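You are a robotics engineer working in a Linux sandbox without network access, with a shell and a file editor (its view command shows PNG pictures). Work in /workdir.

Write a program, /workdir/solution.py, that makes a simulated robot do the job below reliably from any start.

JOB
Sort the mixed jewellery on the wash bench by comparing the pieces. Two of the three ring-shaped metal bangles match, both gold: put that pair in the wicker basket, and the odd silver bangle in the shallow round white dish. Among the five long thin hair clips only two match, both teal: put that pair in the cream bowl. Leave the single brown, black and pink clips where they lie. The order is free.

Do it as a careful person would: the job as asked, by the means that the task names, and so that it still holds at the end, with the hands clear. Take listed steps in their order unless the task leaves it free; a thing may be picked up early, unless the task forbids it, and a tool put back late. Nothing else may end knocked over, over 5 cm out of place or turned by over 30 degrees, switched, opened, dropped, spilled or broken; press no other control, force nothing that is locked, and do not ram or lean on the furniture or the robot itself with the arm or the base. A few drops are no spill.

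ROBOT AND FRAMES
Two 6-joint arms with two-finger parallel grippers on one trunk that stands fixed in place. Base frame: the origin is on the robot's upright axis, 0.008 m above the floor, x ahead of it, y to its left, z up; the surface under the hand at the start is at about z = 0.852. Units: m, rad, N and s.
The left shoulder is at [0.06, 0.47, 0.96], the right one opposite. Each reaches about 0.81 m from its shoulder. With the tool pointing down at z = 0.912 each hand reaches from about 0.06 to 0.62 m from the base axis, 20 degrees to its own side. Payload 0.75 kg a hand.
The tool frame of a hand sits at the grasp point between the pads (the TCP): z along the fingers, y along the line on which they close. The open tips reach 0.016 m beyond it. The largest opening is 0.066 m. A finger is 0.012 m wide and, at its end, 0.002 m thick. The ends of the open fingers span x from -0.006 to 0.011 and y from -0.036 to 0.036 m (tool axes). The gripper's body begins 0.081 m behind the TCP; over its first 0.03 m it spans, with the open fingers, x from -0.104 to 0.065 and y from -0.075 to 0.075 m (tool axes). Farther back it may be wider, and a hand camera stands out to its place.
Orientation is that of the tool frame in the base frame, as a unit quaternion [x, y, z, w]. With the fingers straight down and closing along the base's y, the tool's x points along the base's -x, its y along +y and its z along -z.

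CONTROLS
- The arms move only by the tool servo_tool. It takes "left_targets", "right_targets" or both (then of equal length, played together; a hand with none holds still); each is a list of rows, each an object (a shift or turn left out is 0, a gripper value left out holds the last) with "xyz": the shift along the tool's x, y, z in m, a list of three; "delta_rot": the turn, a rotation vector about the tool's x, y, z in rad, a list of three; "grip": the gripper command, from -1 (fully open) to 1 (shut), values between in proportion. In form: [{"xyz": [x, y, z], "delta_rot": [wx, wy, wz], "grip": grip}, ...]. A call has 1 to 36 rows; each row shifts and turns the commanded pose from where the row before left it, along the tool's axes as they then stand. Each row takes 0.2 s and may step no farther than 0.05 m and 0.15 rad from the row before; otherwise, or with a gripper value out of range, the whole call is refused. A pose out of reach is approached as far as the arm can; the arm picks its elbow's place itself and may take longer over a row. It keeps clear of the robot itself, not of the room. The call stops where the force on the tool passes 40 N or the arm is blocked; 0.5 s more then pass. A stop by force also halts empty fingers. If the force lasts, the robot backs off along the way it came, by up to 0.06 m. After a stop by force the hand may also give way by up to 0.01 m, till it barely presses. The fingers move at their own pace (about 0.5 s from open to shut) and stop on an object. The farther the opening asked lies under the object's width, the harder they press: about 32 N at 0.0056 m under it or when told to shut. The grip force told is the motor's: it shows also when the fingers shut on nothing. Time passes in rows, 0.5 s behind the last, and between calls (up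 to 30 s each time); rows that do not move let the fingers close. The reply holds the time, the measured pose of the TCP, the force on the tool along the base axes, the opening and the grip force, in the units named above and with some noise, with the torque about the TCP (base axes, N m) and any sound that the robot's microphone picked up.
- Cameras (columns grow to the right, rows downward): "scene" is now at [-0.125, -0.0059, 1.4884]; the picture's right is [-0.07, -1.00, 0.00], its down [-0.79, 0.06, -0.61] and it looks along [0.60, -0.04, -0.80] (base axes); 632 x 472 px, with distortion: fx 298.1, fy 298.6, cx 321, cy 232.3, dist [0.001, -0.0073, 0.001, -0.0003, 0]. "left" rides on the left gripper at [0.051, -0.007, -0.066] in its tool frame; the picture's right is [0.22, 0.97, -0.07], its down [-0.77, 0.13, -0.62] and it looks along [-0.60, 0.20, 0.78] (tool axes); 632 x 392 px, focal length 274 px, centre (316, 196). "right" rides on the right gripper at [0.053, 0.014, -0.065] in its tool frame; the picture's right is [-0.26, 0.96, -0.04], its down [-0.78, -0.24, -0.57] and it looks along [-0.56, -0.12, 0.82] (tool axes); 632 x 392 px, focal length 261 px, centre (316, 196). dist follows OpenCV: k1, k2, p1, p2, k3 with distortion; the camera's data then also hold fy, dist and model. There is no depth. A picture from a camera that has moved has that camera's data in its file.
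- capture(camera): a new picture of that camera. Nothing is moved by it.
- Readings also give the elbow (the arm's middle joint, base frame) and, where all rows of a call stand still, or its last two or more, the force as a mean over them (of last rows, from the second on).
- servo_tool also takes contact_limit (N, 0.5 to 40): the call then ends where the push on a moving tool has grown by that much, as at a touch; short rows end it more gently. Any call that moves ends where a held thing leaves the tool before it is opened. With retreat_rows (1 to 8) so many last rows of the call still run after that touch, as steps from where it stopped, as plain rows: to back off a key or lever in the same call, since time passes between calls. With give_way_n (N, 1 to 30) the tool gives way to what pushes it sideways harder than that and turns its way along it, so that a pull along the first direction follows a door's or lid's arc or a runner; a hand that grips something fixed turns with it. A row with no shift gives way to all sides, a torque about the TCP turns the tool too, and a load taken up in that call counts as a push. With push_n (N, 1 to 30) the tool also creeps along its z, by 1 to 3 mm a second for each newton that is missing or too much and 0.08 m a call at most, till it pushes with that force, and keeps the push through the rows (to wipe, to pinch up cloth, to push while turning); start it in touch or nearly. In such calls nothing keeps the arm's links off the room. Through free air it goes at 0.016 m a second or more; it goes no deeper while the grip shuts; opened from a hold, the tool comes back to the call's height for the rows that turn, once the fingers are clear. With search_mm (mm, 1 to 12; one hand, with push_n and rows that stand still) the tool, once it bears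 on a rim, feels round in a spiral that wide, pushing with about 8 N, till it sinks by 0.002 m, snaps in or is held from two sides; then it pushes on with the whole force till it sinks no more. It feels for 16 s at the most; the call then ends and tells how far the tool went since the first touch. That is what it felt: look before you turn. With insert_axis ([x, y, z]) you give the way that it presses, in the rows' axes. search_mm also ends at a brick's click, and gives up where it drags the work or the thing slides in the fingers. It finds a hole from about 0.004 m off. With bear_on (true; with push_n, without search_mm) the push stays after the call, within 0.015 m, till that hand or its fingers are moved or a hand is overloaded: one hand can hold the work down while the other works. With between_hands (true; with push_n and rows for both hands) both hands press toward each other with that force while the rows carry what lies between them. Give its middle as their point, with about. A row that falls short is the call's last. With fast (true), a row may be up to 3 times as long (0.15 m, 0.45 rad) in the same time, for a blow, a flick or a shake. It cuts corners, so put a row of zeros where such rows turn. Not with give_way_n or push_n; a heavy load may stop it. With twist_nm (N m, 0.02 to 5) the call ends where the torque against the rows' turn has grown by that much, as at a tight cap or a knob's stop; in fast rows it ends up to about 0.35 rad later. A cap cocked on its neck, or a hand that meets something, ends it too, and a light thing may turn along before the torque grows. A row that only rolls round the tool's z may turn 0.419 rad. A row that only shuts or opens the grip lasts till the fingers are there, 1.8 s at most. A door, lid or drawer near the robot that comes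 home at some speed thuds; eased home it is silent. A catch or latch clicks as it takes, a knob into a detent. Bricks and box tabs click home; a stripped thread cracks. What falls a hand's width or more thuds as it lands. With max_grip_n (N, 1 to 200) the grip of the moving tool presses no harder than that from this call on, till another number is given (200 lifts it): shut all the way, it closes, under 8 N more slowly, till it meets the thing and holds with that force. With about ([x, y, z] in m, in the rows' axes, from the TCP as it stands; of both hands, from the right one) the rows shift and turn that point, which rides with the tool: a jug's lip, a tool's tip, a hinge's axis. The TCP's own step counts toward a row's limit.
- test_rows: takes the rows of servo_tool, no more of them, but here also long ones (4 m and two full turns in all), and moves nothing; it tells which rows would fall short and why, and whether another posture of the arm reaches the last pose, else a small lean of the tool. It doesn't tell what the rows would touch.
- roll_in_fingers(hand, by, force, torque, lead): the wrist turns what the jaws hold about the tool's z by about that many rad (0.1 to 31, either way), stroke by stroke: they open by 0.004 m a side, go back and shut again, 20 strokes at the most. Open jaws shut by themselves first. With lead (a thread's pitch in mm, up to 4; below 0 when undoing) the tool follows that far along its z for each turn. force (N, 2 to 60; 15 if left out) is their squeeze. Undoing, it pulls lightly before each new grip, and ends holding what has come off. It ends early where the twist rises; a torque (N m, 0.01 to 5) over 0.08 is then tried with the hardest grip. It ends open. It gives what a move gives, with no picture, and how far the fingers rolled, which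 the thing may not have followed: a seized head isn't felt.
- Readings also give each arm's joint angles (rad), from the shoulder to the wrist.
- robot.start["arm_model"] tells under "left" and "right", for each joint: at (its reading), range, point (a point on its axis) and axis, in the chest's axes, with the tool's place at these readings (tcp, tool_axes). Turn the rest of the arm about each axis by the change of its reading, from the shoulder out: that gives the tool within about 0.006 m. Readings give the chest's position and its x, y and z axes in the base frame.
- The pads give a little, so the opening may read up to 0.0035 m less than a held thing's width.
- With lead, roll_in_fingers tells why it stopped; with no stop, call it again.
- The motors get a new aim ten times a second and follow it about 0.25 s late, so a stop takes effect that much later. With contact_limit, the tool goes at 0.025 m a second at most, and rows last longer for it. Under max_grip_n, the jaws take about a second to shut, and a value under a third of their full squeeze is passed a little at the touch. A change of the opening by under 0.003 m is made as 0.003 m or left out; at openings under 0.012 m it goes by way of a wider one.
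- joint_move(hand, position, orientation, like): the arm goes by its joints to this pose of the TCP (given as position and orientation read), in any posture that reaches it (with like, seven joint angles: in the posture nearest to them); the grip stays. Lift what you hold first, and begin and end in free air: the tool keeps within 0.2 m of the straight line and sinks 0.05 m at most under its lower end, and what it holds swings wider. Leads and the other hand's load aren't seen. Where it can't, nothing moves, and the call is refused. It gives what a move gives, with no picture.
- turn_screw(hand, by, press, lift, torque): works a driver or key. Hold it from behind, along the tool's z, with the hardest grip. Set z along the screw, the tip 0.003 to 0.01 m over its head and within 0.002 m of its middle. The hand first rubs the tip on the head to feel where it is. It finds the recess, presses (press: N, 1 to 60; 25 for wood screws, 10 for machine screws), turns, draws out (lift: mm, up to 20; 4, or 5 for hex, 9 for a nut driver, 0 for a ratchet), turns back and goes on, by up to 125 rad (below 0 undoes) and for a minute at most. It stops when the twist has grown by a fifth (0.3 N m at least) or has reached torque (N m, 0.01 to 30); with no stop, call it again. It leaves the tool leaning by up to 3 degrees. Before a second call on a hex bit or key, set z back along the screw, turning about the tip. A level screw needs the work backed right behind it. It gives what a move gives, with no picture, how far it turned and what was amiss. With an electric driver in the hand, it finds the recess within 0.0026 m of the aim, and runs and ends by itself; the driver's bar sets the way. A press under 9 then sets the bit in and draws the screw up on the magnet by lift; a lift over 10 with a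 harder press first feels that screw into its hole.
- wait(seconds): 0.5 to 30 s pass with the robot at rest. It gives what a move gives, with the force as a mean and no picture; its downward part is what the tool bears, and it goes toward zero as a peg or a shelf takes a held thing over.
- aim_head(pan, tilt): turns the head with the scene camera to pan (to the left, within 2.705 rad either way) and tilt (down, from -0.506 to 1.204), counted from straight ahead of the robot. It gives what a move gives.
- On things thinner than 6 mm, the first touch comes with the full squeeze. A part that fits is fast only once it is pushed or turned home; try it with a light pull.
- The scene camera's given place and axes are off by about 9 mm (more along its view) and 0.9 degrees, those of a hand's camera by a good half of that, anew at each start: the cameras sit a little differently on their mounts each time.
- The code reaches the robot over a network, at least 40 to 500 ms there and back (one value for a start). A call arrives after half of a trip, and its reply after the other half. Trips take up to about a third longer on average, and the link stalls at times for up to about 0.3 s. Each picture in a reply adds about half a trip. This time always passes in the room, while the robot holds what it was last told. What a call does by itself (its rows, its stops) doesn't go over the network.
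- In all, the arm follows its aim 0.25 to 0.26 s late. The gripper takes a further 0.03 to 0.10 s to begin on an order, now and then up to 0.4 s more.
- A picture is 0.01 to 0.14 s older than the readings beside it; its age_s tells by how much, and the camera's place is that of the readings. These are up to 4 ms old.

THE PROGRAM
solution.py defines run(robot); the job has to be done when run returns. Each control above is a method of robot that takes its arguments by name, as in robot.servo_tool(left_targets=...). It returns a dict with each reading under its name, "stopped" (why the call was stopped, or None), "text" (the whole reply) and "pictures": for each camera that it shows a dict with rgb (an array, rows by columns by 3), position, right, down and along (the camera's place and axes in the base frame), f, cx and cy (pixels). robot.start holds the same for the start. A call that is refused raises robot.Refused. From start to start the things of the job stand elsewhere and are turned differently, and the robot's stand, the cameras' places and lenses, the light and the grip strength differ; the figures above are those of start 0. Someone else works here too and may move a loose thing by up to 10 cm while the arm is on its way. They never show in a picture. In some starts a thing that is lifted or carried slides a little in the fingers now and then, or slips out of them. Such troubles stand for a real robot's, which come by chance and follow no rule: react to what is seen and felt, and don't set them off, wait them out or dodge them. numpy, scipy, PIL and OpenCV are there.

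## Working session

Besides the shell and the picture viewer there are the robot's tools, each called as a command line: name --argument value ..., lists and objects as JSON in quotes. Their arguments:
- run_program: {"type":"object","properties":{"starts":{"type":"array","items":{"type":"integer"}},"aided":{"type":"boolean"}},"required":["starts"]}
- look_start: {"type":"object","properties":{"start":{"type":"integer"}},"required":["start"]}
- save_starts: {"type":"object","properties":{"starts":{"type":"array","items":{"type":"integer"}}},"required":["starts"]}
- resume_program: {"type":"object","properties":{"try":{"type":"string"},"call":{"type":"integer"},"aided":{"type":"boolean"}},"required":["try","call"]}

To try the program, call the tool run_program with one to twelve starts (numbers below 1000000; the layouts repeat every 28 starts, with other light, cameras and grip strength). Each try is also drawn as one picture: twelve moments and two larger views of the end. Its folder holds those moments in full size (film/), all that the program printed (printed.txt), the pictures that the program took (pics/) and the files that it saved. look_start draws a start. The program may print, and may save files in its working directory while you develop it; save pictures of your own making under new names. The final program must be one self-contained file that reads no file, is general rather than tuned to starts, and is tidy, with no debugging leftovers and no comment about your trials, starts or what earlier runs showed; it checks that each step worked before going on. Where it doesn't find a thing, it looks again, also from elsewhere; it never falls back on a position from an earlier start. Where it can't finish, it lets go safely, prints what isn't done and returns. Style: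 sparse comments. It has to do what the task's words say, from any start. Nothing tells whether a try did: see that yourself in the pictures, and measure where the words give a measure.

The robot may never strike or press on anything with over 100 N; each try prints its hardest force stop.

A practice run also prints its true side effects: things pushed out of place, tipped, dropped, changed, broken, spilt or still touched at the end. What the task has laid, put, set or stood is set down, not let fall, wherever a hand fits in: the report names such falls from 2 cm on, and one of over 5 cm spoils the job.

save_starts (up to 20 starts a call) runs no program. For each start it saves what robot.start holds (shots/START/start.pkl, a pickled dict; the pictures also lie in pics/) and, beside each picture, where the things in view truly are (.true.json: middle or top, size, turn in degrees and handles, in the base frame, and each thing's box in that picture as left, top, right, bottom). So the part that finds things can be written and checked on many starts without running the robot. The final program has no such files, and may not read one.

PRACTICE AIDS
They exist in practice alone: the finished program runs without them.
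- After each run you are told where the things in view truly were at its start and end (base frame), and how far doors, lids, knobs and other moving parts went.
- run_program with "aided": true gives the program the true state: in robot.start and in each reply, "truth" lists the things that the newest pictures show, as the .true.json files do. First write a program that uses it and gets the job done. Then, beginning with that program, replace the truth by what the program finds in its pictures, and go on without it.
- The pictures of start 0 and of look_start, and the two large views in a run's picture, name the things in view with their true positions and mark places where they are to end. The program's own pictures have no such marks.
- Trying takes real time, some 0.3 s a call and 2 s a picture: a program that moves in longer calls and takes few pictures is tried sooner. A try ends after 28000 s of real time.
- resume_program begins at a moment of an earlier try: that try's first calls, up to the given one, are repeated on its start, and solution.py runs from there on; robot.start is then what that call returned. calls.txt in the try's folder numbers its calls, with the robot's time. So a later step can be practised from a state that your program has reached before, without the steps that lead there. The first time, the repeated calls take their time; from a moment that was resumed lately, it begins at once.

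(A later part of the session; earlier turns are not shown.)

```bash
cd /workdir && cat src/b_plan.py
```

```text
HOVER = 0.028
STAND_OFF = 0.08


@dataclass
class Hold:
    """How a piece sits in the hand: its pose seen from the fingertips, in tool axes."""
    kind: str
    pitch: float
    offset: np.ndarray

    def points(self):
        return outline(Thing(self.kind, np.zeros(3))) @ (turn(1, self.pitch) @ DOWN).T + self.offset


@dataclass
class Grasp:
    arm: "Arm"
    tip: np.ndarray  # in the piece's frame, as are the axes
    axes: np.ndarray
    opening: float
    hold: Hold
    cost: float

    def pose(self, piece):
        return piece.pos + piece.axes @ self.tip, piece.axes @ self.axes


class Space:
    """Signed distance to all that stands on the bench around a place."""

    def __init__(self, heights, middle):
        points = patch(middle * [1, 1, 0], 0.2, CELL)
        heights = heights[cell_of(points)]
        solid = np.where(heights > FLOOR + 0.001, heights, -1)[..., None] > CELL * np.arange(64)
        solid[0, 0, 0] = True
        self.corner = points[0, 0]
        self.field = CELL * np.where(solid, 0.5 - ndimage.distance_transform_edt(solid),
                                     ndimage.distance_transform_edt(~solid) - 0.5).astype(np.float32)

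    def clearance(self, tips, axes, points):
        index = (tips[:, :, None] + axes @ points.T - self.corner[:, None]) / CELL
        return ndimage.map_coordinates(self.field, index.swapaxes(0, 1), order=1, cval=0.1).min(1)


def crowding(clearance):
    return (np.maximum(0, 0.012 - clearance) / 0.006) ** 2 + 0.4 * np.maximum(0, 1 - clearance / 0.03)


def tool_axes(yaw, pitch, roll):
    """Fingers down, pitched about their closing line (camera underneath) and rolled across it."""
    return turn(2, yaw) @ DOWN @ turn(0, roll) @ turn(1, -pitch)


def stand_off(tip, axes):
    """Where the hand waits and its camera has a good view of the place."""
    return tip - STAND_OFF * axes[..., 2] + 0.022 * axes[..., 0] * [1, 1, 0] + 0.012 * UP


def plan_release(arm, hold, start_axes, spots, space):
    """The cheapest pose (cost, tip, axes) from which a held piece settles on one of the spots."""
    ring = hold.kind != "teal"
    yaw, slope, roll, lift, spot = lattice(
        np.radians(np.arange(0, 360, 15)), np.radians([0, -8, 8]), np.radians([0, -8, 8, -16, 16]),
        [0.002, 0.006, 0.010, 0.014, 0.020], np.arange(len(spots))).T
    axes = tool_axes(yaw, hold.pitch + slope, roll)
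    fall = lift + (RING_OUT * np.hypot(slope, roll) if ring else 0.3 * CLIP_LENGTH * np.abs(slope))
    tips = spots[spot.astype(int)] + UP * fall[:, None] - axes @ hold.offset
    cost = arm.approach_strain(tips, axes) + (fall / 0.009) ** 2 + (np.hypot(slope, roll) / 0.4) ** 2
    cost += (0.05 if ring else 0.4) * (3 - (axes * start_axes).sum((1, 2)))
    body, piece = arm.body(release_opening(hold.kind)), hold.points()
    best = (np.inf, None, None)
    order = np.argsort(cost)
    for batch in np.array_split(order, len(order) // 400 + 1):
        if cost[batch[0]] >= best[0]:
            break
        room = np.minimum(space.clearance(tips[batch], axes[batch], body),
                          space.clearance(tips[batch], axes[batch], piece) + 0.006)
        total = cost[batch] + crowding(room)
        if total.min() < best[0]:
            best = (total.min(), tips[batch[total.argmin()]], axes[batch[total.argmin()]])
    return best


def grasp_options(arm, piece, space):
    """The cheapest grasp for each way of holding a piece: a bangle by its wall, a clip across its middle."""
    ring = piece.kind != "teal"
    yaw, roll = lattice(np.radians(np.arange(0, 360, 15 if ring else 180)), np.radians([0, -8, 8, -16, 16, -24, 24])).T
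    offsets = lattice([0], [-RING_MID, RING_MID], [0]) if ring else lattice(np.arange(-2, 4) * 0.01, [0], [0])
    frame = piece.axes
    options = []
    for offset, pitch in itertools.product(offsets, np.radians([0, -10, 10, -20, 20, 28, 35, 41, 47])):
        axes = tool_axes(yaw, pitch + 0 * yaw, roll)
        # A pitched finger bears on a bangle's wall behind its tip.
        to_piece = offset - [0.008 * np.sin(pitch) * ring, 0, 0]
        corner = 0.005 * abs(np.sin(pitch))
        # A clip is held by its thin lower plate, of which leaning fingers get less.
        leaning = ((pitch / 0.65) ** 2 + (roll / 0.3) ** 2) * (1 if ring else 4)
        grasps = []
        for opening in ((0.026, 0.020) if ring else (0.032, 0.023)):
            rise = corner + (opening / 2 + 0.002) * np.abs(np.sin(roll))
            lateral = np.outer((rise - 0.006) * np.tan(roll), [0, 1, 0])
            tips = (turn(2, yaw) @ (lateral - to_piece)[..., None])[..., 0] + UP * rise[:, None]
            placed, turned, body = piece.pos + tips @ frame.T, frame @ axes, arm.body(opening)
            room = np.min([space.clearance(at, turned, body)
                           for at in (placed, placed + HOVER * UP, stand_off(placed, turned))], 0)
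            room = np.minimum(room, placed[:, 2] + (turned[:, 2] @ body[body[:, 2] < -0.06].T).min(1))
            cost = (arm.approach_strain(placed, turned) + crowding(room) + leaning
                    + (offset[0] / 0.02) ** 2 + 0.5 * (opening < 0.025))
            hold = Hold(piece.kind, pitch, turn(1, pitch) @ DOWN @ (to_piece - UP * corner))
            grasps.append(Grasp(arm, tips[cost.argmin()], axes[cost.argmin()], opening, hold, cost.min()))
        options.append(min(grasps, key=lambda grasp: grasp.cost))
    return [grasp for grasp in options if np.isfinite(grasp.cost)]


def plan_transfer(arms, piece, spots, heights):
    """The grasp that is cheapest together with its release on one of the spots, or None."""
    here, there = Space(heights, piece.pos), Space(heights, spots.mean(0))
    options = [grasp for arm in arms for grasp in grasp_options(arm, piece, here)]
    best = None
    for grasp in sorted(options, key=lambda grasp: grasp.cost):
        if best and grasp.cost >= best.cost:
            break
        grasp.cost += plan_release(grasp.arm, grasp.hold, grasp.pose(piece)[1], spots, there)[0]
        if grasp.cost < (best.cost if best else np.inf):
            best = grasp
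    return best


def way_out(piece, heights):
    """The direction that takes a piece away from what it nearly touches, or zero if it lies free."""
    room = CELL * ndimage.distance_transform_edt(heights <= FLOOR)
    points, ways = outline(piece), circle(16)
    nearness = np.exp(-room[cell_of(points + 0.01 * ways[:, None])] / 0.008).sum(1)
    return ways[nearness.argmin()] * (room[cell_of(points)].min() < 0.014)


def release_opening(kind):
    return 0.020 if kind == "teal" else 0.014


def resting_spots(vessel, occupied):
    """Where a piece may come to rest in a vessel; the first of a pair leaves room for the second."""
    if vessel.kind == "basket":
        local = lattice(np.array([-0.04, 0.04]) * vessel.scale, [0, -0.012, 0.012], [FLOOR])
        return vessel.pos + local @ vessel.axes.T
    if vessel.kind == "bowl":
        return vessel.pos + UP * CLIP_REST["bowl"] + (circle(6) * 0.011 if occupied else np.zeros((1, 3)))
    return vessel.pos[None] + UP * (FLOOR if vessel.kind == "dish" else 0.0)


class Blocked(Exception):
    """A move ended before its goal."""


class Arm:
    """One arm, moved by the point between its fingertips, in the bench frame."""

    def __init__(self, robot, side, origin):
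        self.robot, self.side, self.origin = robot, side, origin
        model = robot.start["arm_model"][side]
        shoulder, elbow, wrist = np.array(model["point"])[[1, 3, 5]]
        self.shoulder = shoulder + robot.start["chest position"]
        self.span = np.linalg.norm(elbow - shoulder) + np.linalg.norm(wrist - elbow)
        self.hand = np.linalg.norm(model["tcp"] - wrist) + TIP[2]
        self.note(robot.start)
        self.aim = (self.tcp, self.axes)
        camera = View(robot.start["pictures"][side], 0)
        self.camera_axes = camera.axes @ self.axes
        self.camera_pos = (camera.pos - self.tcp) @ self.axes
        self.camera_shift = np.zeros(3)
        self.hold = None
        self.parked = False
        self.calibrated = False
        self.failed_poses = []

    def note(self, reply):
        self.tcp = np.array(reply[self.side + "_position"])
        self.axes = Rotation.from_quat(reply[self.side + "_orientation"]).as_matrix()
        self.opening = reply[self.side + "_opening"]
        self.elbow = np.array(reply[self.side + "_elbow"])
        self.push = reply[self.side + "_wrist_force"][2]

    @property
    def tip(self):
        return self.tcp + self.axes @ TIP - self.origin

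    @property
    def aimed_tip(self):
        return self.aim[0] + self.aim[1] @ TIP - self.origin

    def body(self, opening):
        """Points on the hand's surface in tool axes, seen from between the fingertips."""
        parts = []
        for back in (0, 0.007, 0.014, 0.022, 0.031, 0.042, 0.054, 0.07):
            width, thickness = min(0.005 + 0.36 * back, 0.026), min(0.002 + 0.45 * back, 0.027)
            parts.append(lattice([-width, 0, width], np.array([-1, 1]) * (opening / 2 + thickness), [-back]))
            parts.append(lattice([-width, width], np.array([-1, 1]) * (opening / 2 + 0.08 * back), [-back]))
        camera = self.camera_pos + self.camera_shift - 0.009 * self.camera_axes[2] - TIP
        parts += [lattice([-0.023, 0.02], np.linspace(-0.075, 0.075, 7), [-0.092]),
                  lattice([-0.035, 0.032], np.linspace(-0.075, 0.075, 5), [-0.118]),
                  lattice([-0.11, -0.085, -0.06], [-0.025, 0.025], [-0.112]),
                  lattice([-0.035, 0.035], [-0.035, 0.035], [-0.16, -0.21]),
                  camera + lattice(*[[-0.009, 0.009]] * 3) @ self.camera_axes]
        return np.vstack(parts)

    def hulls(self):
        """Point sets whose hulls hold the fingers, the hand, the forearm and what is held."""
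        body = self.body(self.opening)
        parts = [body[body[:, 2] > -0.071], body[body[:, 2] < -0.069]] + ([self.hold.points()] if self.hold else [])
        joints = np.array([self.tip - self.hand * self.axes[:, 2], self.elbow - self.origin])
        return [self.tip + part @ self.axes.T for part in parts] + [np.vstack(joints[:, None] + lattice(*[[-0.03, 0.03]] * 3))]

    def to_wrist(self, tips, axes):
        return tips + self.origin - self.hand * axes[..., 2] - self.shoulder

    def strain(self, tips, axes):
        """Cost of poses for the arm: it grows toward the joints' limits and is infinite beyond."""
        wrist = self.to_wrist(tips, axes)
        stretch = np.linalg.norm(wrist, axis=1)
        heading = np.arctan2(wrist[:, 1], wrist[:, 0])
        slope = np.arcsin(wrist[:, 2] / stretch) - np.arccos(np.minimum(stretch / self.span, 1))
        forearm = (turn(2, heading) @ turn(1, -slope))[..., 0]
        bend = np.arccos(np.clip((forearm * axes[..., 2]).sum(1), -1, 1))
        hinge = np.cross(forearm, axes[..., 2])
        twist = np.abs(np.arctan2((hinge * axes[..., 0]).sum(1), (hinge * axes[..., 1]).sum(1)))
        able = (stretch < self.span - 0.008) & (bend > 0.3) & (bend < 2.1) & (twist < 2.7)
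        return np.where(able, (np.maximum(0, stretch - self.span + 0.06) / 0.03) ** 2 + 0.08 * twist ** 2, np.inf)

    def approach_strain(self, tips, axes):
        cost = np.maximum(self.strain(tips + HOVER * UP, axes), self.strain(stand_off(tips, axes), axes))
        for tip, failed in self.failed_poses:
            cost += 3.0 * (apart(tips, tip) < 0.02) * ((axes * failed).sum((1, 2)) > 2.95)
        return cost

    def coordinates(self, tip, axes):
        """A pose as tip, lean and yaw, with the yaw on the side that the wrist can turn to."""
        hinge = np.cross(-UP, axes[:, 2])
        lean = hinge * np.arccos(np.clip(-axes[2, 2], -1, 1)) / max(np.linalg.norm(hinge), 1e-9)
        level = Rotation.from_rotvec(-lean).as_matrix() @ axes @ DOWN
        wrist = self.to_wrist(tip, axes)
        heading = np.arctan2(wrist[1], wrist[0])
        return np.r_[tip, lean, heading + wrap(np.arctan2(level[1, 0], level[0, 0]) - heading)]

    def within_reach(self, tip, axes):
        wrist = self.to_wrist(tip, axes)
        farthest = np.sqrt(max((self.span - 0.003) ** 2 - wrist[2] ** 2, 0.01))
        return tip - wrist * [1, 1, 0] * max(0.0, 1 - farthest / np.hypot(*wrist[:2]))

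    def reaches(self, tip, axes):
        return apart(self.within_reach(tip + HOVER * UP, axes), tip) == 0

    def sag(self, tips):
        """How far below a path the hand trails: more the farther out it is, but not while it reaches outward."""
        radius = apart(tips + self.origin, self.shoulder)
        return 0.08 * radius ** 3 * np.clip(1 - (radius - np.minimum.accumulate(radius)) / 0.08, 0, 1)

    def send(self, poses, opening=None, **options):
        """Goes through poses; tells whether the arm could reach them all."""
        rows = []
        for tip, axes in poses:
            tcp = self.within_reach(tip, axes) + self.origin - axes @ TIP
            spin = Rotation.from_matrix(self.aim[1].T @ axes).as_rotvec()
            count = int(max(np.linalg.norm(tcp - self.aim[0]) / 0.045, np.linalg.norm(spin) / 0.148)) + 1
            for k in range(count):
                facing = self.aim[1] @ Rotation.from_rotvec(spin * k / count).as_matrix()
                rows.append({"xyz": ((tcp - self.aim[0]) @ facing / count).tolist(), "delta_rot": (spin / count).tolist()})
            self.aim = (tcp, axes)
        if opening is not None:
            rows = [dict(row, grip=float(np.clip(1 - 2 * opening / FULL_OPEN, -1, 1))) for row in rows]
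        self.parked = False
        for first in range(0, len(rows), 36):
            try:
                reply = self.robot.servo_tool(**{self.side + "_targets": rows[first:first + 36]}, **options)
                self.note(reply)
            except self.robot.Refused as refusal:
                reply = {"stopped": f"refused: {refusal}"}
            [dev("RESYNC", l) for l in reply.get("text", "").split("\n") if "out of reach" in l]  # DEV
            # A stop or a shortfall ends the call, and the next rows count from where the hand has got to.
            if reply["stopped"] or any(float(by) > 0.01 for by in re.findall(r"short by (\d+\.\d+) m", reply["text"])):
                self.aim = (self.tcp, self.axes)
                if reply["stopped"]:
                    raise Blocked(reply["stopped"])
                return False
        return True

    def path(self, tip, axes, opening, over=None, margin=0.028, step=0.03):
        """Poses that lead straight to a pose, or, given a height map, over whatever stands in the way."""
        start, end = self.coordinates(self.aimed_tip, self.aim[1]), self.coordinates(tip, axes)
        count = int(max(np.linalg.norm((end - start)[:3]) / step, np.linalg.norm((end - start)[3:]) / 0.13)) + 1
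        line = np.linspace(start, end, count + 1)
        tips, turns = line[:, :3], Rotation.from_rotvec(line[:, 3:6]).as_matrix() @ turn(2, line[:, 6]) @ DOWN
        poses = list(zip(tips, turns))[1:]
        if over is not None:
            body = self.body(max(self.opening, opening or 0))
            points = tips[:, None] + np.vstack([body, self.hold.points() if self.hold else body]) @ turns.swapaxes(1, 2)
            lift = (cv2.dilate(over, disc(0.012 / CELL))[cell_of(points)] + margin - points[..., 2]).max(1)
            lift = np.maximum(ndimage.maximum_filter1d(lift, 3) + self.sag(tips), 0)
            if lift.any():
                poses = list(zip(tips + UP * lift[:, None], turns)) + poses[-1:]
        return poses

    def move(self, tip, axes, opening=None, **way):
        if not any(self.send(self.path(tip, axes, opening, **way), opening) for _ in range(3)):
            raise Blocked("out of reach")

    def shift(self, by, opening=None):
        self.send([(self.aimed_tip + by, self.aim[1])], opening)

    def ease(self, by):
        """Aims above where the hand is: a few millimetres end its pressing, a centimetre just lifts it."""
        self.send([(self.tip + UP * by, self.axes)])

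    def centre(self, tip):
        """Works off the soft joints' sideways lag, aiming higher when the arm draws in, since it then sags."""
        for _ in range(3):
            error = (tip - self.tip) * [1, 1, 0]
            if np.linalg.norm(error) < 0.0015 or apart(self.aimed_tip + error, tip) > 0.02:
                break
            inward = apart(self.tip + self.origin, self.shoulder) - apart(tip + self.origin, self.shoulder)
            self.shift(error + UP * max(0.0, min(1.5 * inward, tip[2] + HOVER + 0.015 - self.aimed_tip[2])))

    def lower(self, tip, beyond, relief=0.004):
        """Steps down to a place, or as far beyond it; tells whether it met something, and then just touches it."""
        stalled, free_push = 0.0, None
        for _ in range(30):
            height = self.tip[2]
            if height < tip[2] - beyond + 0.001:
                break
            step = float(np.clip(height - tip[2] - 0.005, 0.0025, 0.008))
            drift = np.clip(0.6 * (tip - self.tip) * [1, 1, 0], -0.002, 0.002) * (stalled == 0 and apart(tip, self.tip) > 0.0015)
            self.shift(drift - UP * step)
            sunk = height - self.tip[2]
            if sunk > 0.5 * step and (free_push is None or self.push < free_push + 6):
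                stalled, free_push = 0.0, self.push
                continue
            stalled += max(step - sunk, 0.001)
            if free_push is None:
                met = stalled > 0.018 or self.push > 22
            else:
                met = stalled > 0.008 or self.push - free_push > (3 if stalled > 0.0035 else 9)
            # The joints' friction stalls the hand too, but without much push.
            if met and (self.push > 8 or self.tip[2] - self.aimed_tip[2] > 0.012):
                self.ease(relief)
                return True
        return False

    def withdraw(self, all_the_way=True):
        tip, axes = np.r_[self.aimed_tip[:2], self.tip[2]], self.aim[1]
        sag = max(self.sag(tip[None])[0], 0.01)
        path = [tip + UP * (HOVER + sag) * part / 3 for part in (1, 2, 3)]
        if all_the_way:
            path.extend(np.linspace(path[-1], stand_off(tip, axes) + sag * UP, 4)[1:])
        self.send([(point, axes) for point in path])

    def grip(self, opening, force=200):
        """Opens or shuts the fingers, lifting them a little if they catch."""
        for _ in range(3):
            try:
                return self.send([(self.aimed_tip, self.aim[1])] * 2, opening, max_grip_n=force)
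            except Blocked:
                self.ease(0.01)

    def take(self, width):
        """Shuts the fingers with their tips on the surface, for a deep hold; tells whether they hold that width."""
        self.grip(width + 0.006, force=5)
        self.lower(self.tip - 0.002 * UP, 0.008, relief=-0.002)
        self.grip(0.0)
        for relief in (0.004, 0.012):
            if self.opening > width + 0.0045:
                self.ease(relief)
                self.grip(0.0)
        dev("shut", self.opening)  # DEV
        return 0.4 * width < self.opening < width + 0.008

    def look(self):
        """A hand camera picture in the bench frame, with the fingers and what they hold masked."""
        picture = self.robot.capture(camera=self.side)["pictures"][self.side]
        view = View(picture, self.axes @ self.camera_shift - self.origin)
        self.tcp = np.array(picture["position"]) - self.axes @ self.camera_pos
        view = view.hiding([self.tcp - self.origin + ((FINGER + [0, self.opening / 2, 0]) * [1, side, 1]) @ self.axes.T
                            for side in (1, -1)], 4)
        return view.hiding([self.tip + self.hold.points() @ self.axes.T], 8) if self.hold else view

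    def calibrate(self):
        """Finds how the hand camera really sits from where it sees the open fingers."""
        best = 0.0
        for _ in range(3):
            self.grip(FULL_OPEN)
            view = View(self.robot.capture(camera=self.side)["pictures"][self.side], 0)
            shift, score = camera_error(view, self.tcp, self.axes, self.opening)
            dev("calibrate", self.side, shift, score)  # DEV
            if score > best:
                best, self.camera_shift, self.camera_pos = score, shift, (view.pos - self.tcp) @ self.axes
            if score > 0.4:
                break
            self.shift(np.array([0.03, 0.0, 0.0]))
        self.calibrated = True
```

```bash
cd /workdir && sed -n 1,400p src/a_see.py
```

```text
"""Sorts the bangles and the teal hair clips into the basket, the dish and the bowl.

Things are kept in the bench frame: x and y as the scene camera sees them, z from the bench top.
Where that frame lies for the arms is learned from the hand cameras and by touch.
"""
import contextlib
import copy
import itertools
import re
from dataclasses import dataclass, replace

import cv2
import numpy as np
from scipy import ndimage
from scipy.spatial.transform import Rotation

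HOME_OF = {"gold": "basket", "silver": "dish", "teal": "bowl"}
WANTED = {"gold": 2, "silver": 1, "teal": 2}
NAME = {"gold": "gold bangle", "silver": "silver bangle", "teal": "teal clip"}

NOMINAL_BENCH_Z = 0.86
RING_OUT, RING_IN, RING_MID, RING_HEIGHT = 0.033, 0.030, 0.0315, 0.011
CLIP_LENGTH, CLIP_WIDTH, CLIP_HEIGHT = 0.089, 0.012, 0.012
BASKET_HALF = np.array([0.110, 0.080])
RIM_RADIUS = {"bowl": 0.060, "dish": 0.054}
RIM_HEIGHT = {"basket": 0.050, "bowl": 0.052, "dish": 0.027}
FLOOR = 0.006
CLIP_REST = {"basket": FLOOR, "bowl": 0.026, "dish": 0.018}

UP = np.array([0.0, 0.0, 1.0])
DOWN = np.diag([-1.0, 1.0, -1.0])
TIP = np.array([0.0028, 0.0, 0.016])
FULL_OPEN = 0.066
# Corners of one finger in the tool frame, y counted from its pad; the first five are its outline.
FINGER = np.array([
    [0.0161, 0.0213, -0.028], [0.0075, 0.0014, 0.016], [0.0078, -0.0005, 0.016],
    [-0.0021, -0.0005, 0.016], [-0.0178, 0.0038, -0.028], [0.0180, 0.0038, -0.028],
    [-0.0178, 0.0213, -0.028], [0.0270, 0.0270, -0.038], [0.0270, 0.0040, -0.038],
    [-0.0300, 0.0050, -0.060], [-0.0300, 0.0270, -0.060], [0.0270, 0.0270, -0.054],
    [0.0270, 0.0050, -0.054]])

CELL = 0.003
GRID_CORNER = np.array([0.10, -0.72])
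GRID = np.stack(np.meshgrid(GRID_CORNER[0] + CELL * np.arange(250),
                            GRID_CORNER[1] + CELL * np.arange(480), [0.0], indexing="ij"), -1)[:, :, 0]


@dataclass(eq=False)
class Thing:
    kind: str
    pos: np.ndarray  # middle of its underside
    yaw: float = 0.0
    scale: float = 1.0
    score: float = 0.0
    tint: float = 0.0
    close: bool = False  # known from a hand camera rather than from the scene camera
    lean: tuple = (0.0, 0.0)  # about x and y

    @property
    def axes(self):
        return turn(1, self.lean[1]) @ turn(0, self.lean[0]) @ turn(2, self.yaw)


def apart(a, b):
    return np.linalg.norm((a - b)[..., :2], axis=-1)


def nearest(things, pos, within):
    return min((t for t in things if apart(t.pos, pos) < within), key=lambda t: apart(t.pos, pos), default=None)


def wrap(angle, period=2 * np.pi):
    return (angle + period / 2) % period - period / 2


def turn(axis, angle):
    return Rotation.from_rotvec(np.multiply.outer(angle, np.eye(3)[axis])).as_matrix()


def circle(n):
    angle = np.arange(n) * 2 * np.pi / n
    return np.stack([np.cos(angle), np.sin(angle), 0 * angle], -1)


def lattice(*axes):
    return np.stack(np.meshgrid(*axes, indexing="ij"), -1).reshape(-1, len(axes))


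def patch(middle, reach, step):
    ticks = np.arange(-round(reach / step), round(reach / step) + 1) * step
    return lattice(ticks, ticks, [0.0]).reshape(len(ticks), len(ticks), 3) + middle


def blur(image, sigma):
    return cv2.GaussianBlur(image.astype(np.float32), (0, 0), sigma)


def disc(radius):
    return cv2.getStructuringElement(cv2.MORPH_ELLIPSE, (2 * int(round(radius)) + 1,) * 2)


def climb(score, start, steps):
    """Pattern search for the maximum of a function that scores many rows of values at once."""
    moves = lattice(*[[0, -1, 1]] * len(start))
    best = np.array(start, float)
    for step in steps:
        for _ in range(12):
            values = score(best + moves * step)
            best = best + moves[values.argmax()] * step
            if values.argmax() == 0:
                break
    return best, float(values.max())


def peaks(values, floor, spacing, count):
    top = (values == ndimage.maximum_filter(values, spacing)) & (values > floor)
    return [tuple(i) for i in np.argwhere(top)[np.argsort(-values[top])[:count]]]


def outline(thing):
    """Points on a thing, whose hull is about its shape."""
    if thing.kind == "teal":
        local = lattice(np.linspace(-0.5, 0.5, 9) * CLIP_LENGTH, [-CLIP_WIDTH / 2, CLIP_WIDTH / 2], [0, CLIP_HEIGHT])
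    elif thing.kind == "basket":
        local = lattice([-1, 1], [-1, 1], [0, 1]) * [*BASKET_HALF, RIM_HEIGHT["basket"]]
    elif thing.kind in RIM_RADIUS:
        rim = circle(24) * RIM_RADIUS[thing.kind]
        local = np.vstack([0.55 * rim, rim + UP * RIM_HEIGHT[thing.kind]])
    else:
        local = np.vstack([circle(18) * RING_OUT, circle(18) * RING_OUT + UP * RING_HEIGHT])
    return thing.pos + thing.scale * local @ thing.axes.T


def inset(vessel, points):
    """How far points lie inside a vessel's rim, seen from above."""
    if vessel.kind == "basket":
        local = np.abs((points - vessel.pos) @ vessel.axes)[..., :2]
        return (BASKET_HALF * vessel.scale - local).min(-1)
    return RIM_RADIUS[vessel.kind] * vessel.scale - apart(points, vessel.pos)


class View:
    """A picture as log colours, with its camera and a mask of what the robot does not hide."""

    def __init__(self, picture, shift):
        self.pos = np.array(picture["position"], float) + shift
        self.axes = np.array([picture[key] for key in ("right", "down", "along")], float)
        self.focal = np.array([picture["f"], picture.get("fy", picture["f"])], np.float32)
        self.middle = np.array([picture["cx"], picture["cy"]], np.float32)
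        self.dist = np.array(picture.get("dist", (0, 0)), np.float32)
        self.log = np.log(blur(picture["rgb"], 0.7) + 10)
        red, green, self.blue = cv2.split(self.log)
        self.cool = self.blue - red
        self.green = 2 * green - 1.3 * red - 0.7 * self.blue
        faint = (green - red > 0.08) & (self.cool > -0.06) & (self.blue - green < 0.75 * (green - red))
        self.teal = ndimage.binary_propagation(faint & (green - red > 0.17) & (self.cool > 0.1), mask=faint)
        self.glare = (green - red > 0.04) & (self.cool > 0.05) & (green > 4.6) & ~self.teal
        self.seen = np.ones_like(red)

    def project(self, points):
        local = ((points - self.pos) @ self.axes.T).astype(np.float32)
        flat = np.clip(local[..., :2] / np.maximum(local[..., 2:], 1e-3), -30, 30)
        r2 = np.minimum(flat[..., :1] ** 2 + flat[..., 1:] ** 2, 2.5)
        return flat * (1 + self.dist[0] * r2 + self.dist[1] * r2 ** 2) * self.focal + self.middle

    def pixel_size(self, point):
        return max(float((point - self.pos) @ self.axes[2]), 0.03) / float(self.focal[0])

    @staticmethod
    def read(image, pixels):
        count = pixels.size // 2
        rows = np.resize(pixels.astype(np.float32), (count // 512 + 1, 512, 2))
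        values = cv2.remap(image.astype(np.float32, copy=False), rows, None, cv2.INTER_LINEAR)
        return values.reshape(-1, *image.shape[2:])[:count].reshape(pixels.shape[:-1] + image.shape[2:])

    def at(self, image, points):
        return self.read(image, self.project(points))

    def sees(self, points):
        return self.at(self.seen, points) > 0.99

    def cover(self, hulls, margin):
        """Mask of the convex hulls of point sets, widened by a margin in pixels."""
        mask = np.zeros(self.seen.shape, np.uint8)
        for points in hulls:
            cv2.fillConvexPoly(mask, cv2.convexHull(np.round(self.project(points)).astype(np.int32)), 1)
        return cv2.dilate(mask, disc(margin)) > 0

    def hiding(self, hulls, margin):
        view = copy.copy(self)
        view.seen = self.seen * ~self.cover(hulls, margin)
        return view

    def edges(self, sigma, faint):
        """Edge directions as doubled-angle vectors, of unit length for clear edges, and the seen mask."""
        across, down = (cv2.Sobel(self.log, cv2.CV_32F, *order, scale=1 / 8) * self.seen[..., None]
                        for order in ((1, 0), (0, 1)))
        xx, yy, xy = (blur((a * b).mean(-1), sigma) for a, b in ((across, across), (down, down), (across, down)))
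        weight = self.seen / (xx + yy + faint ** 2)
        return np.dstack([(xx - yy) * weight, 2 * xy * weight, self.seen])


def camera_error(view, tool, axes, opening):
    """Shift of a hand camera in the tool frame that puts the fingers' outline on their picture."""
    corners = np.stack([(FINGER[:5] + [0, opening / 2, 0]) * [1, side, 1] for side in (1, -1)])
    light = np.exp(view.log[..., 0] / 2) / 5
    stations = np.r_[np.linspace(0.2, 0.97, 16), 1.3, 1.7, np.linspace(2.1, 2.9, 8), np.linspace(3.03, 3.8, 16)]
    edge, part = stations.astype(int), (stations % 1)[:, None]

    def contrast(shifts, gap):
        pixels = view.project(tool + (corners - shifts[:, None, None]) @ axes.T)
        first, run = pixels[:, :, edge], np.diff(pixels, axis=2)[:, :, edge]
        normal = run[..., ::-1] * [1, -1] / (np.linalg.norm(run, axis=-1, keepdims=True) + 1e-6)
        normal *= gap * np.sign(((first - pixels.mean(2, keepdims=True)) * normal).sum(-1, keepdims=True))
        spots = first + run * part
        return np.tanh(view.read(light, spots + normal) - view.read(light, spots - normal)).mean((1, 2))

    ticks = np.arange(-8, 9) * 0.0025
    starts = lattice(ticks, ticks, ticks)
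    fits = []
    for shift in starts[np.argsort(-contrast(starts, 7))[:6]]:
        for step, gap in ((0.0012, 5), (0.0006, 3), (0.0003, 1.5)):
            shift, score = climb(lambda s: contrast(s, gap), shift, [step])
        fits.append((shift, score))
    return max(fits, key=lambda fit: fit[1])


def edge_match(view, field, points, tangents):
    """How well the edges in a picture run along curves; hidden parts count a little against."""
    pixels = view.project(points)
    run = view.project(points + 0.001 * tangents) - pixels
    dx, dy = run[..., 0], run[..., 1]
    found = view.read(field, pixels)
    match = (found[..., 0] * (dy * dy - dx * dx) - found[..., 1] * 2 * dx * dy) / (dx * dx + dy * dy + 1e-9)
    return match.mean(-1) / np.maximum(0.15 + 0.85 * found[..., 2].mean(-1), 0.55)


def ring_match(view, field, fits):
    """How well bangles (x, y, z, tilt about x, tilt about y) match the edges in a picture."""
    out = circle(36)
    facing = (out @ (view.pos - fits[0, :3]) > RING_OUT)[:, None]
    rims = np.vstack([out * RING_OUT + UP * RING_HEIGHT, out * RING_IN + UP * RING_HEIGHT,
                      out * np.where(facing, RING_OUT, RING_IN)])
    tilts = turn(0, -fits[:, 3]) @ turn(1, -fits[:, 4])
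    return edge_match(view, field, fits[:, None, :3] + rims @ tilts, np.tile(np.cross(UP, out), (3, 1)) @ tilts)


def fit_ring(view, stages, place, lean, freedoms):
    """Refines a bangle's place; after x and y, the freedoms are its distance and its two tilts."""
    basis = np.diag([1.0, 1.0, 0.0, 25.0, 25.0])
    basis[2, :3] = 2 * (view.pos - place) / np.linalg.norm(view.pos - place)
    basis, best = basis[:freedoms], np.zeros(freedoms)

    def match(field, changes):
        return ring_match(view, field, np.r_[place, lean] + changes) - changes ** 2 @ [150, 150, 150, 4, 4]

    for field, steps in stages:
        best, score = climb(lambda rows: match(field, rows @ basis), best, steps)
    return Thing("ring", place + best @ basis[:, :3], score=score, lean=tuple(lean + best @ basis[:, 3:] * any(lean)))


def distinct(rings):
    kept = []
    for ring in sorted(rings, key=lambda ring: -ring.score):
        if ring.score > 0.3 and not nearest(kept, ring.pos, 0.025):
            kept.append(ring)
    return kept


def find_rings(view, area, depth=0.0, lean=(0.0, 0.0)):
    """Bangles lying at the places of a grid, or up to depth above or below; tint is low for gold."""
    middle = area.mean((0, 1))
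    step, size = area[1, 0, 0] - area[0, 0, 0], view.pixel_size(middle)
    coarse = view.edges(max(1.0, 0.6 * step / size), 0.012)
    fine, sharp = view.edges(1.0, 0.015), view.edges(1.0, 0.06)
    axes = Thing("ring", middle, lean=lean).axes
    out, up = circle(24) @ axes.T, axes[:, 2]
    top = out * RING_MID + up * RING_HEIGHT * (1.0 if size < 0.002 else 0.5)
    starts = []
    for rise in np.linspace(-depth, depth, 2 * round(depth / 0.005) + 1):
        places = area + (view.pos - area) * rise / (view.pos[2] - middle[2])
        match = np.array([edge_match(view, coarse, row[:, None] + top, np.cross(up, out)) for row in places])
        starts += [(match[i], places[i]) for i in peaks(match, 0.2, int(0.02 / step), 16)]
    stages = [(fine, (0.002, 0.001)), (sharp, (0.0007, 0.0003)), (fine, (0.0,))]
    starts = sorted(starts, key=lambda start: -start[0])[:16]
    rings = distinct(fit_ring(view, stages, place, lean, 3 if depth else 2) for _, place in starts)
    if depth:
        # A hand leans by some degrees more or less than it reads, so the bench seems tilted.
        stages.insert(0, (view.edges(2.5, 0.015), (0.002, 0.001)))
        rings = distinct(fit_ring(view, stages, ring.pos, lean, 5) for ring in rings[:5])
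    rings = [ring for ring in rings if abs(ring.pos[2] - middle[2]) < depth + 0.006]
    for ring in rings:
        ring.tint = ring_tint(view, ring)
        ring.kind = metal(ring.tint)
    return rings


def metal(tint):
    return "gold" if tint < -0.17 else "silver"


def colours_round(view, ring, *circles):
    points = ring.pos + np.vstack([circle(36) * radius + UP * height for radius, height in circles])
    return view.at(view.log, points)[view.sees(points)]


def ring_tint(view, ring):
    """How much bluer a ring is than its ground: about zero for silver, well below for gold."""
    band = colours_round(view, ring, (RING_MID, 0.006), (RING_MID, RING_HEIGHT))
    ground = colours_round(view, ring, (0.012, 0.006), (0.050, 0.006))
    if min(len(band), len(ground)) < 10:
        return 0.0
    red, _, blue = np.log(np.exp(band).mean(0) / np.exp(ground).mean(0))
    ring.ab = np.log(np.exp(band).mean(0)); ring.ag = np.log(np.exp(ground).mean(0))  # DEV
    return float(blue - red)


def is_hollow(view, ring):
    """Whether the same ground shows within a ring as around it."""
    within = colours_round(view, ring, (0.006, 0.006), (0.013, 0.006))
    around = colours_round(view, ring, (0.050, 0.006), (0.056, 0.006))
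    if min(len(within), len(around)) < 10:
        return False
    band = colours_round(view, ring, (RING_MID, 0.006), (RING_MID, 0.010)); g = np.median(within, 0)  # DEV
    ring.old = float(np.median(band[:, 2] - band[:, 0]) - (g[2] - g[0]))  # DEV
    change = around - np.median(within, 0)
    return np.quantile(np.linalg.norm(change - 0.8 * change.mean(1, keepdims=True), axis=1), 0.3) < 0.16


def best_box(value, step, half, border, angles):
    """Best place and turn for a box that is high in a square patch of values, with a low border."""
    n = len(value)
    inner = tuple(2 * int(round(h / step - 0.5)) + 1 for h in half[::-1])
    outer = tuple(k + 2 * int(round(border / step)) for k in inner)
    best = (-np.inf, None, None)
    for angle in angles:
        warp = cv2.getRotationMatrix2D(((n - 1) / 2,) * 2, -np.degrees(angle), 1)
        turned = cv2.warpAffine(value.astype(np.float32), warp, (n, n))
        within, whole = (cv2.boxFilter(turned, -1, k, normalize=False, borderType=cv2.BORDER_CONSTANT)
                         for k in (inner, outer))
        score = blur(within / np.prod(inner) - (whole - within) / (np.prod(outer) - np.prod(inner)), 1.0) / 2
        index = np.unravel_index(score.argmax(), score.shape)
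        if score[index] > best[0]:
            best = (float(score[index]), turn(2, angle)[:, :2] @ (np.array(index) - (n - 1) / 2) * step, angle)
    return best


def fill_jaws(teal, step):
    """Closes the gap that shows between the jaws of a clip on its side."""
    return cv2.morphologyEx(teal.astype(np.uint8), cv2.MORPH_CLOSE, disc(0.006 / step)) > 0


def teal_cover(view, bowl):
    """How much teal shows in the bowl, in units of one clip's top."""
    points = patch(bowl.pos + UP * 0.02, 0.07, 0.001)
    teal = fill_jaws(view.at(view.teal * view.seen, points) > 0.5, 0.001) & (apart(points, bowl.pos) < 0.052)
    return teal.sum() * 0.001 ** 2 / (CLIP_LENGTH * CLIP_WIDTH)


def find_clips(view, area):
    """Teal rods of a clip's size that lie at the places of a grid."""
    lift, step = UP * CLIP_HEIGHT / 2, 0.0015
    teal = view.teal * view.seen
    labels, _ = ndimage.label(view.at(teal, area + lift) > 0.5)
    sizes = np.bincount(labels.ravel()) * (area[1, 0, 0] - area[0, 0, 0]) ** 2
    clips = []
    for label in 1 + np.flatnonzero((sizes[1:] > 2e-4) & (sizes[1:] < 6e-3)):
        blob = area[labels == label]
        middle = blob.mean(0)
        points, size = patch(middle, 0.11, step), view.pixel_size(middle)
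        value = view.at(2 * teal - view.seen * ~view.glare, points + lift)
        value[fill_jaws(value > 0, step)] = 1
        half, taken = (CLIP_LENGTH / 2, 0.0065 + size), list(clips)
        for _ in range(3):
            for clip in taken:
                value[on_clip(clip, points, 0.003 + 3 * size) & (value > 0)] = 0
            _, _, yaw = best_box(value, step, half, 0.012, np.radians(np.arange(0, 180, 6)))
            score, offset, yaw = best_box(value, step, half, 0.012, yaw + np.radians(np.arange(-4, 5)))
            clip = Thing("teal", middle + offset, yaw, score=score)
            if score < 0.3 or value[on_clip(clip, points, 0)].mean() < 0.25:
                break
            centre_clip(clip, points, value)
            clip.tint = float(np.median(view.at(view.blue - view.log[..., 1], points[on_clip(clip, points, 0) & (value > 0)] + lift)))  # DEV
            taken.append(clip)
            if on_clip(clip, blob, 0).any():
                clips.append(clip)
    return sorted(clips, key=lambda clip: -clip.score)


def on_clip(clip, points, margin):
    local = np.abs((points - clip.pos) @ clip.axes)
    return (local[..., 0] < CLIP_LENGTH / 2 + margin) & (local[..., 1] < CLIP_WIDTH / 2 + margin)


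def centre_clip(clip, points, value):
    """Lays a clip's axis on the middle line of its teal strip."""
    local = (points - clip.pos) @ clip.axes
    strip = np.abs(local[..., 1]) < 0.015
    slices = []
    for along in np.arange(-0.042, 0.043, 0.006):
```

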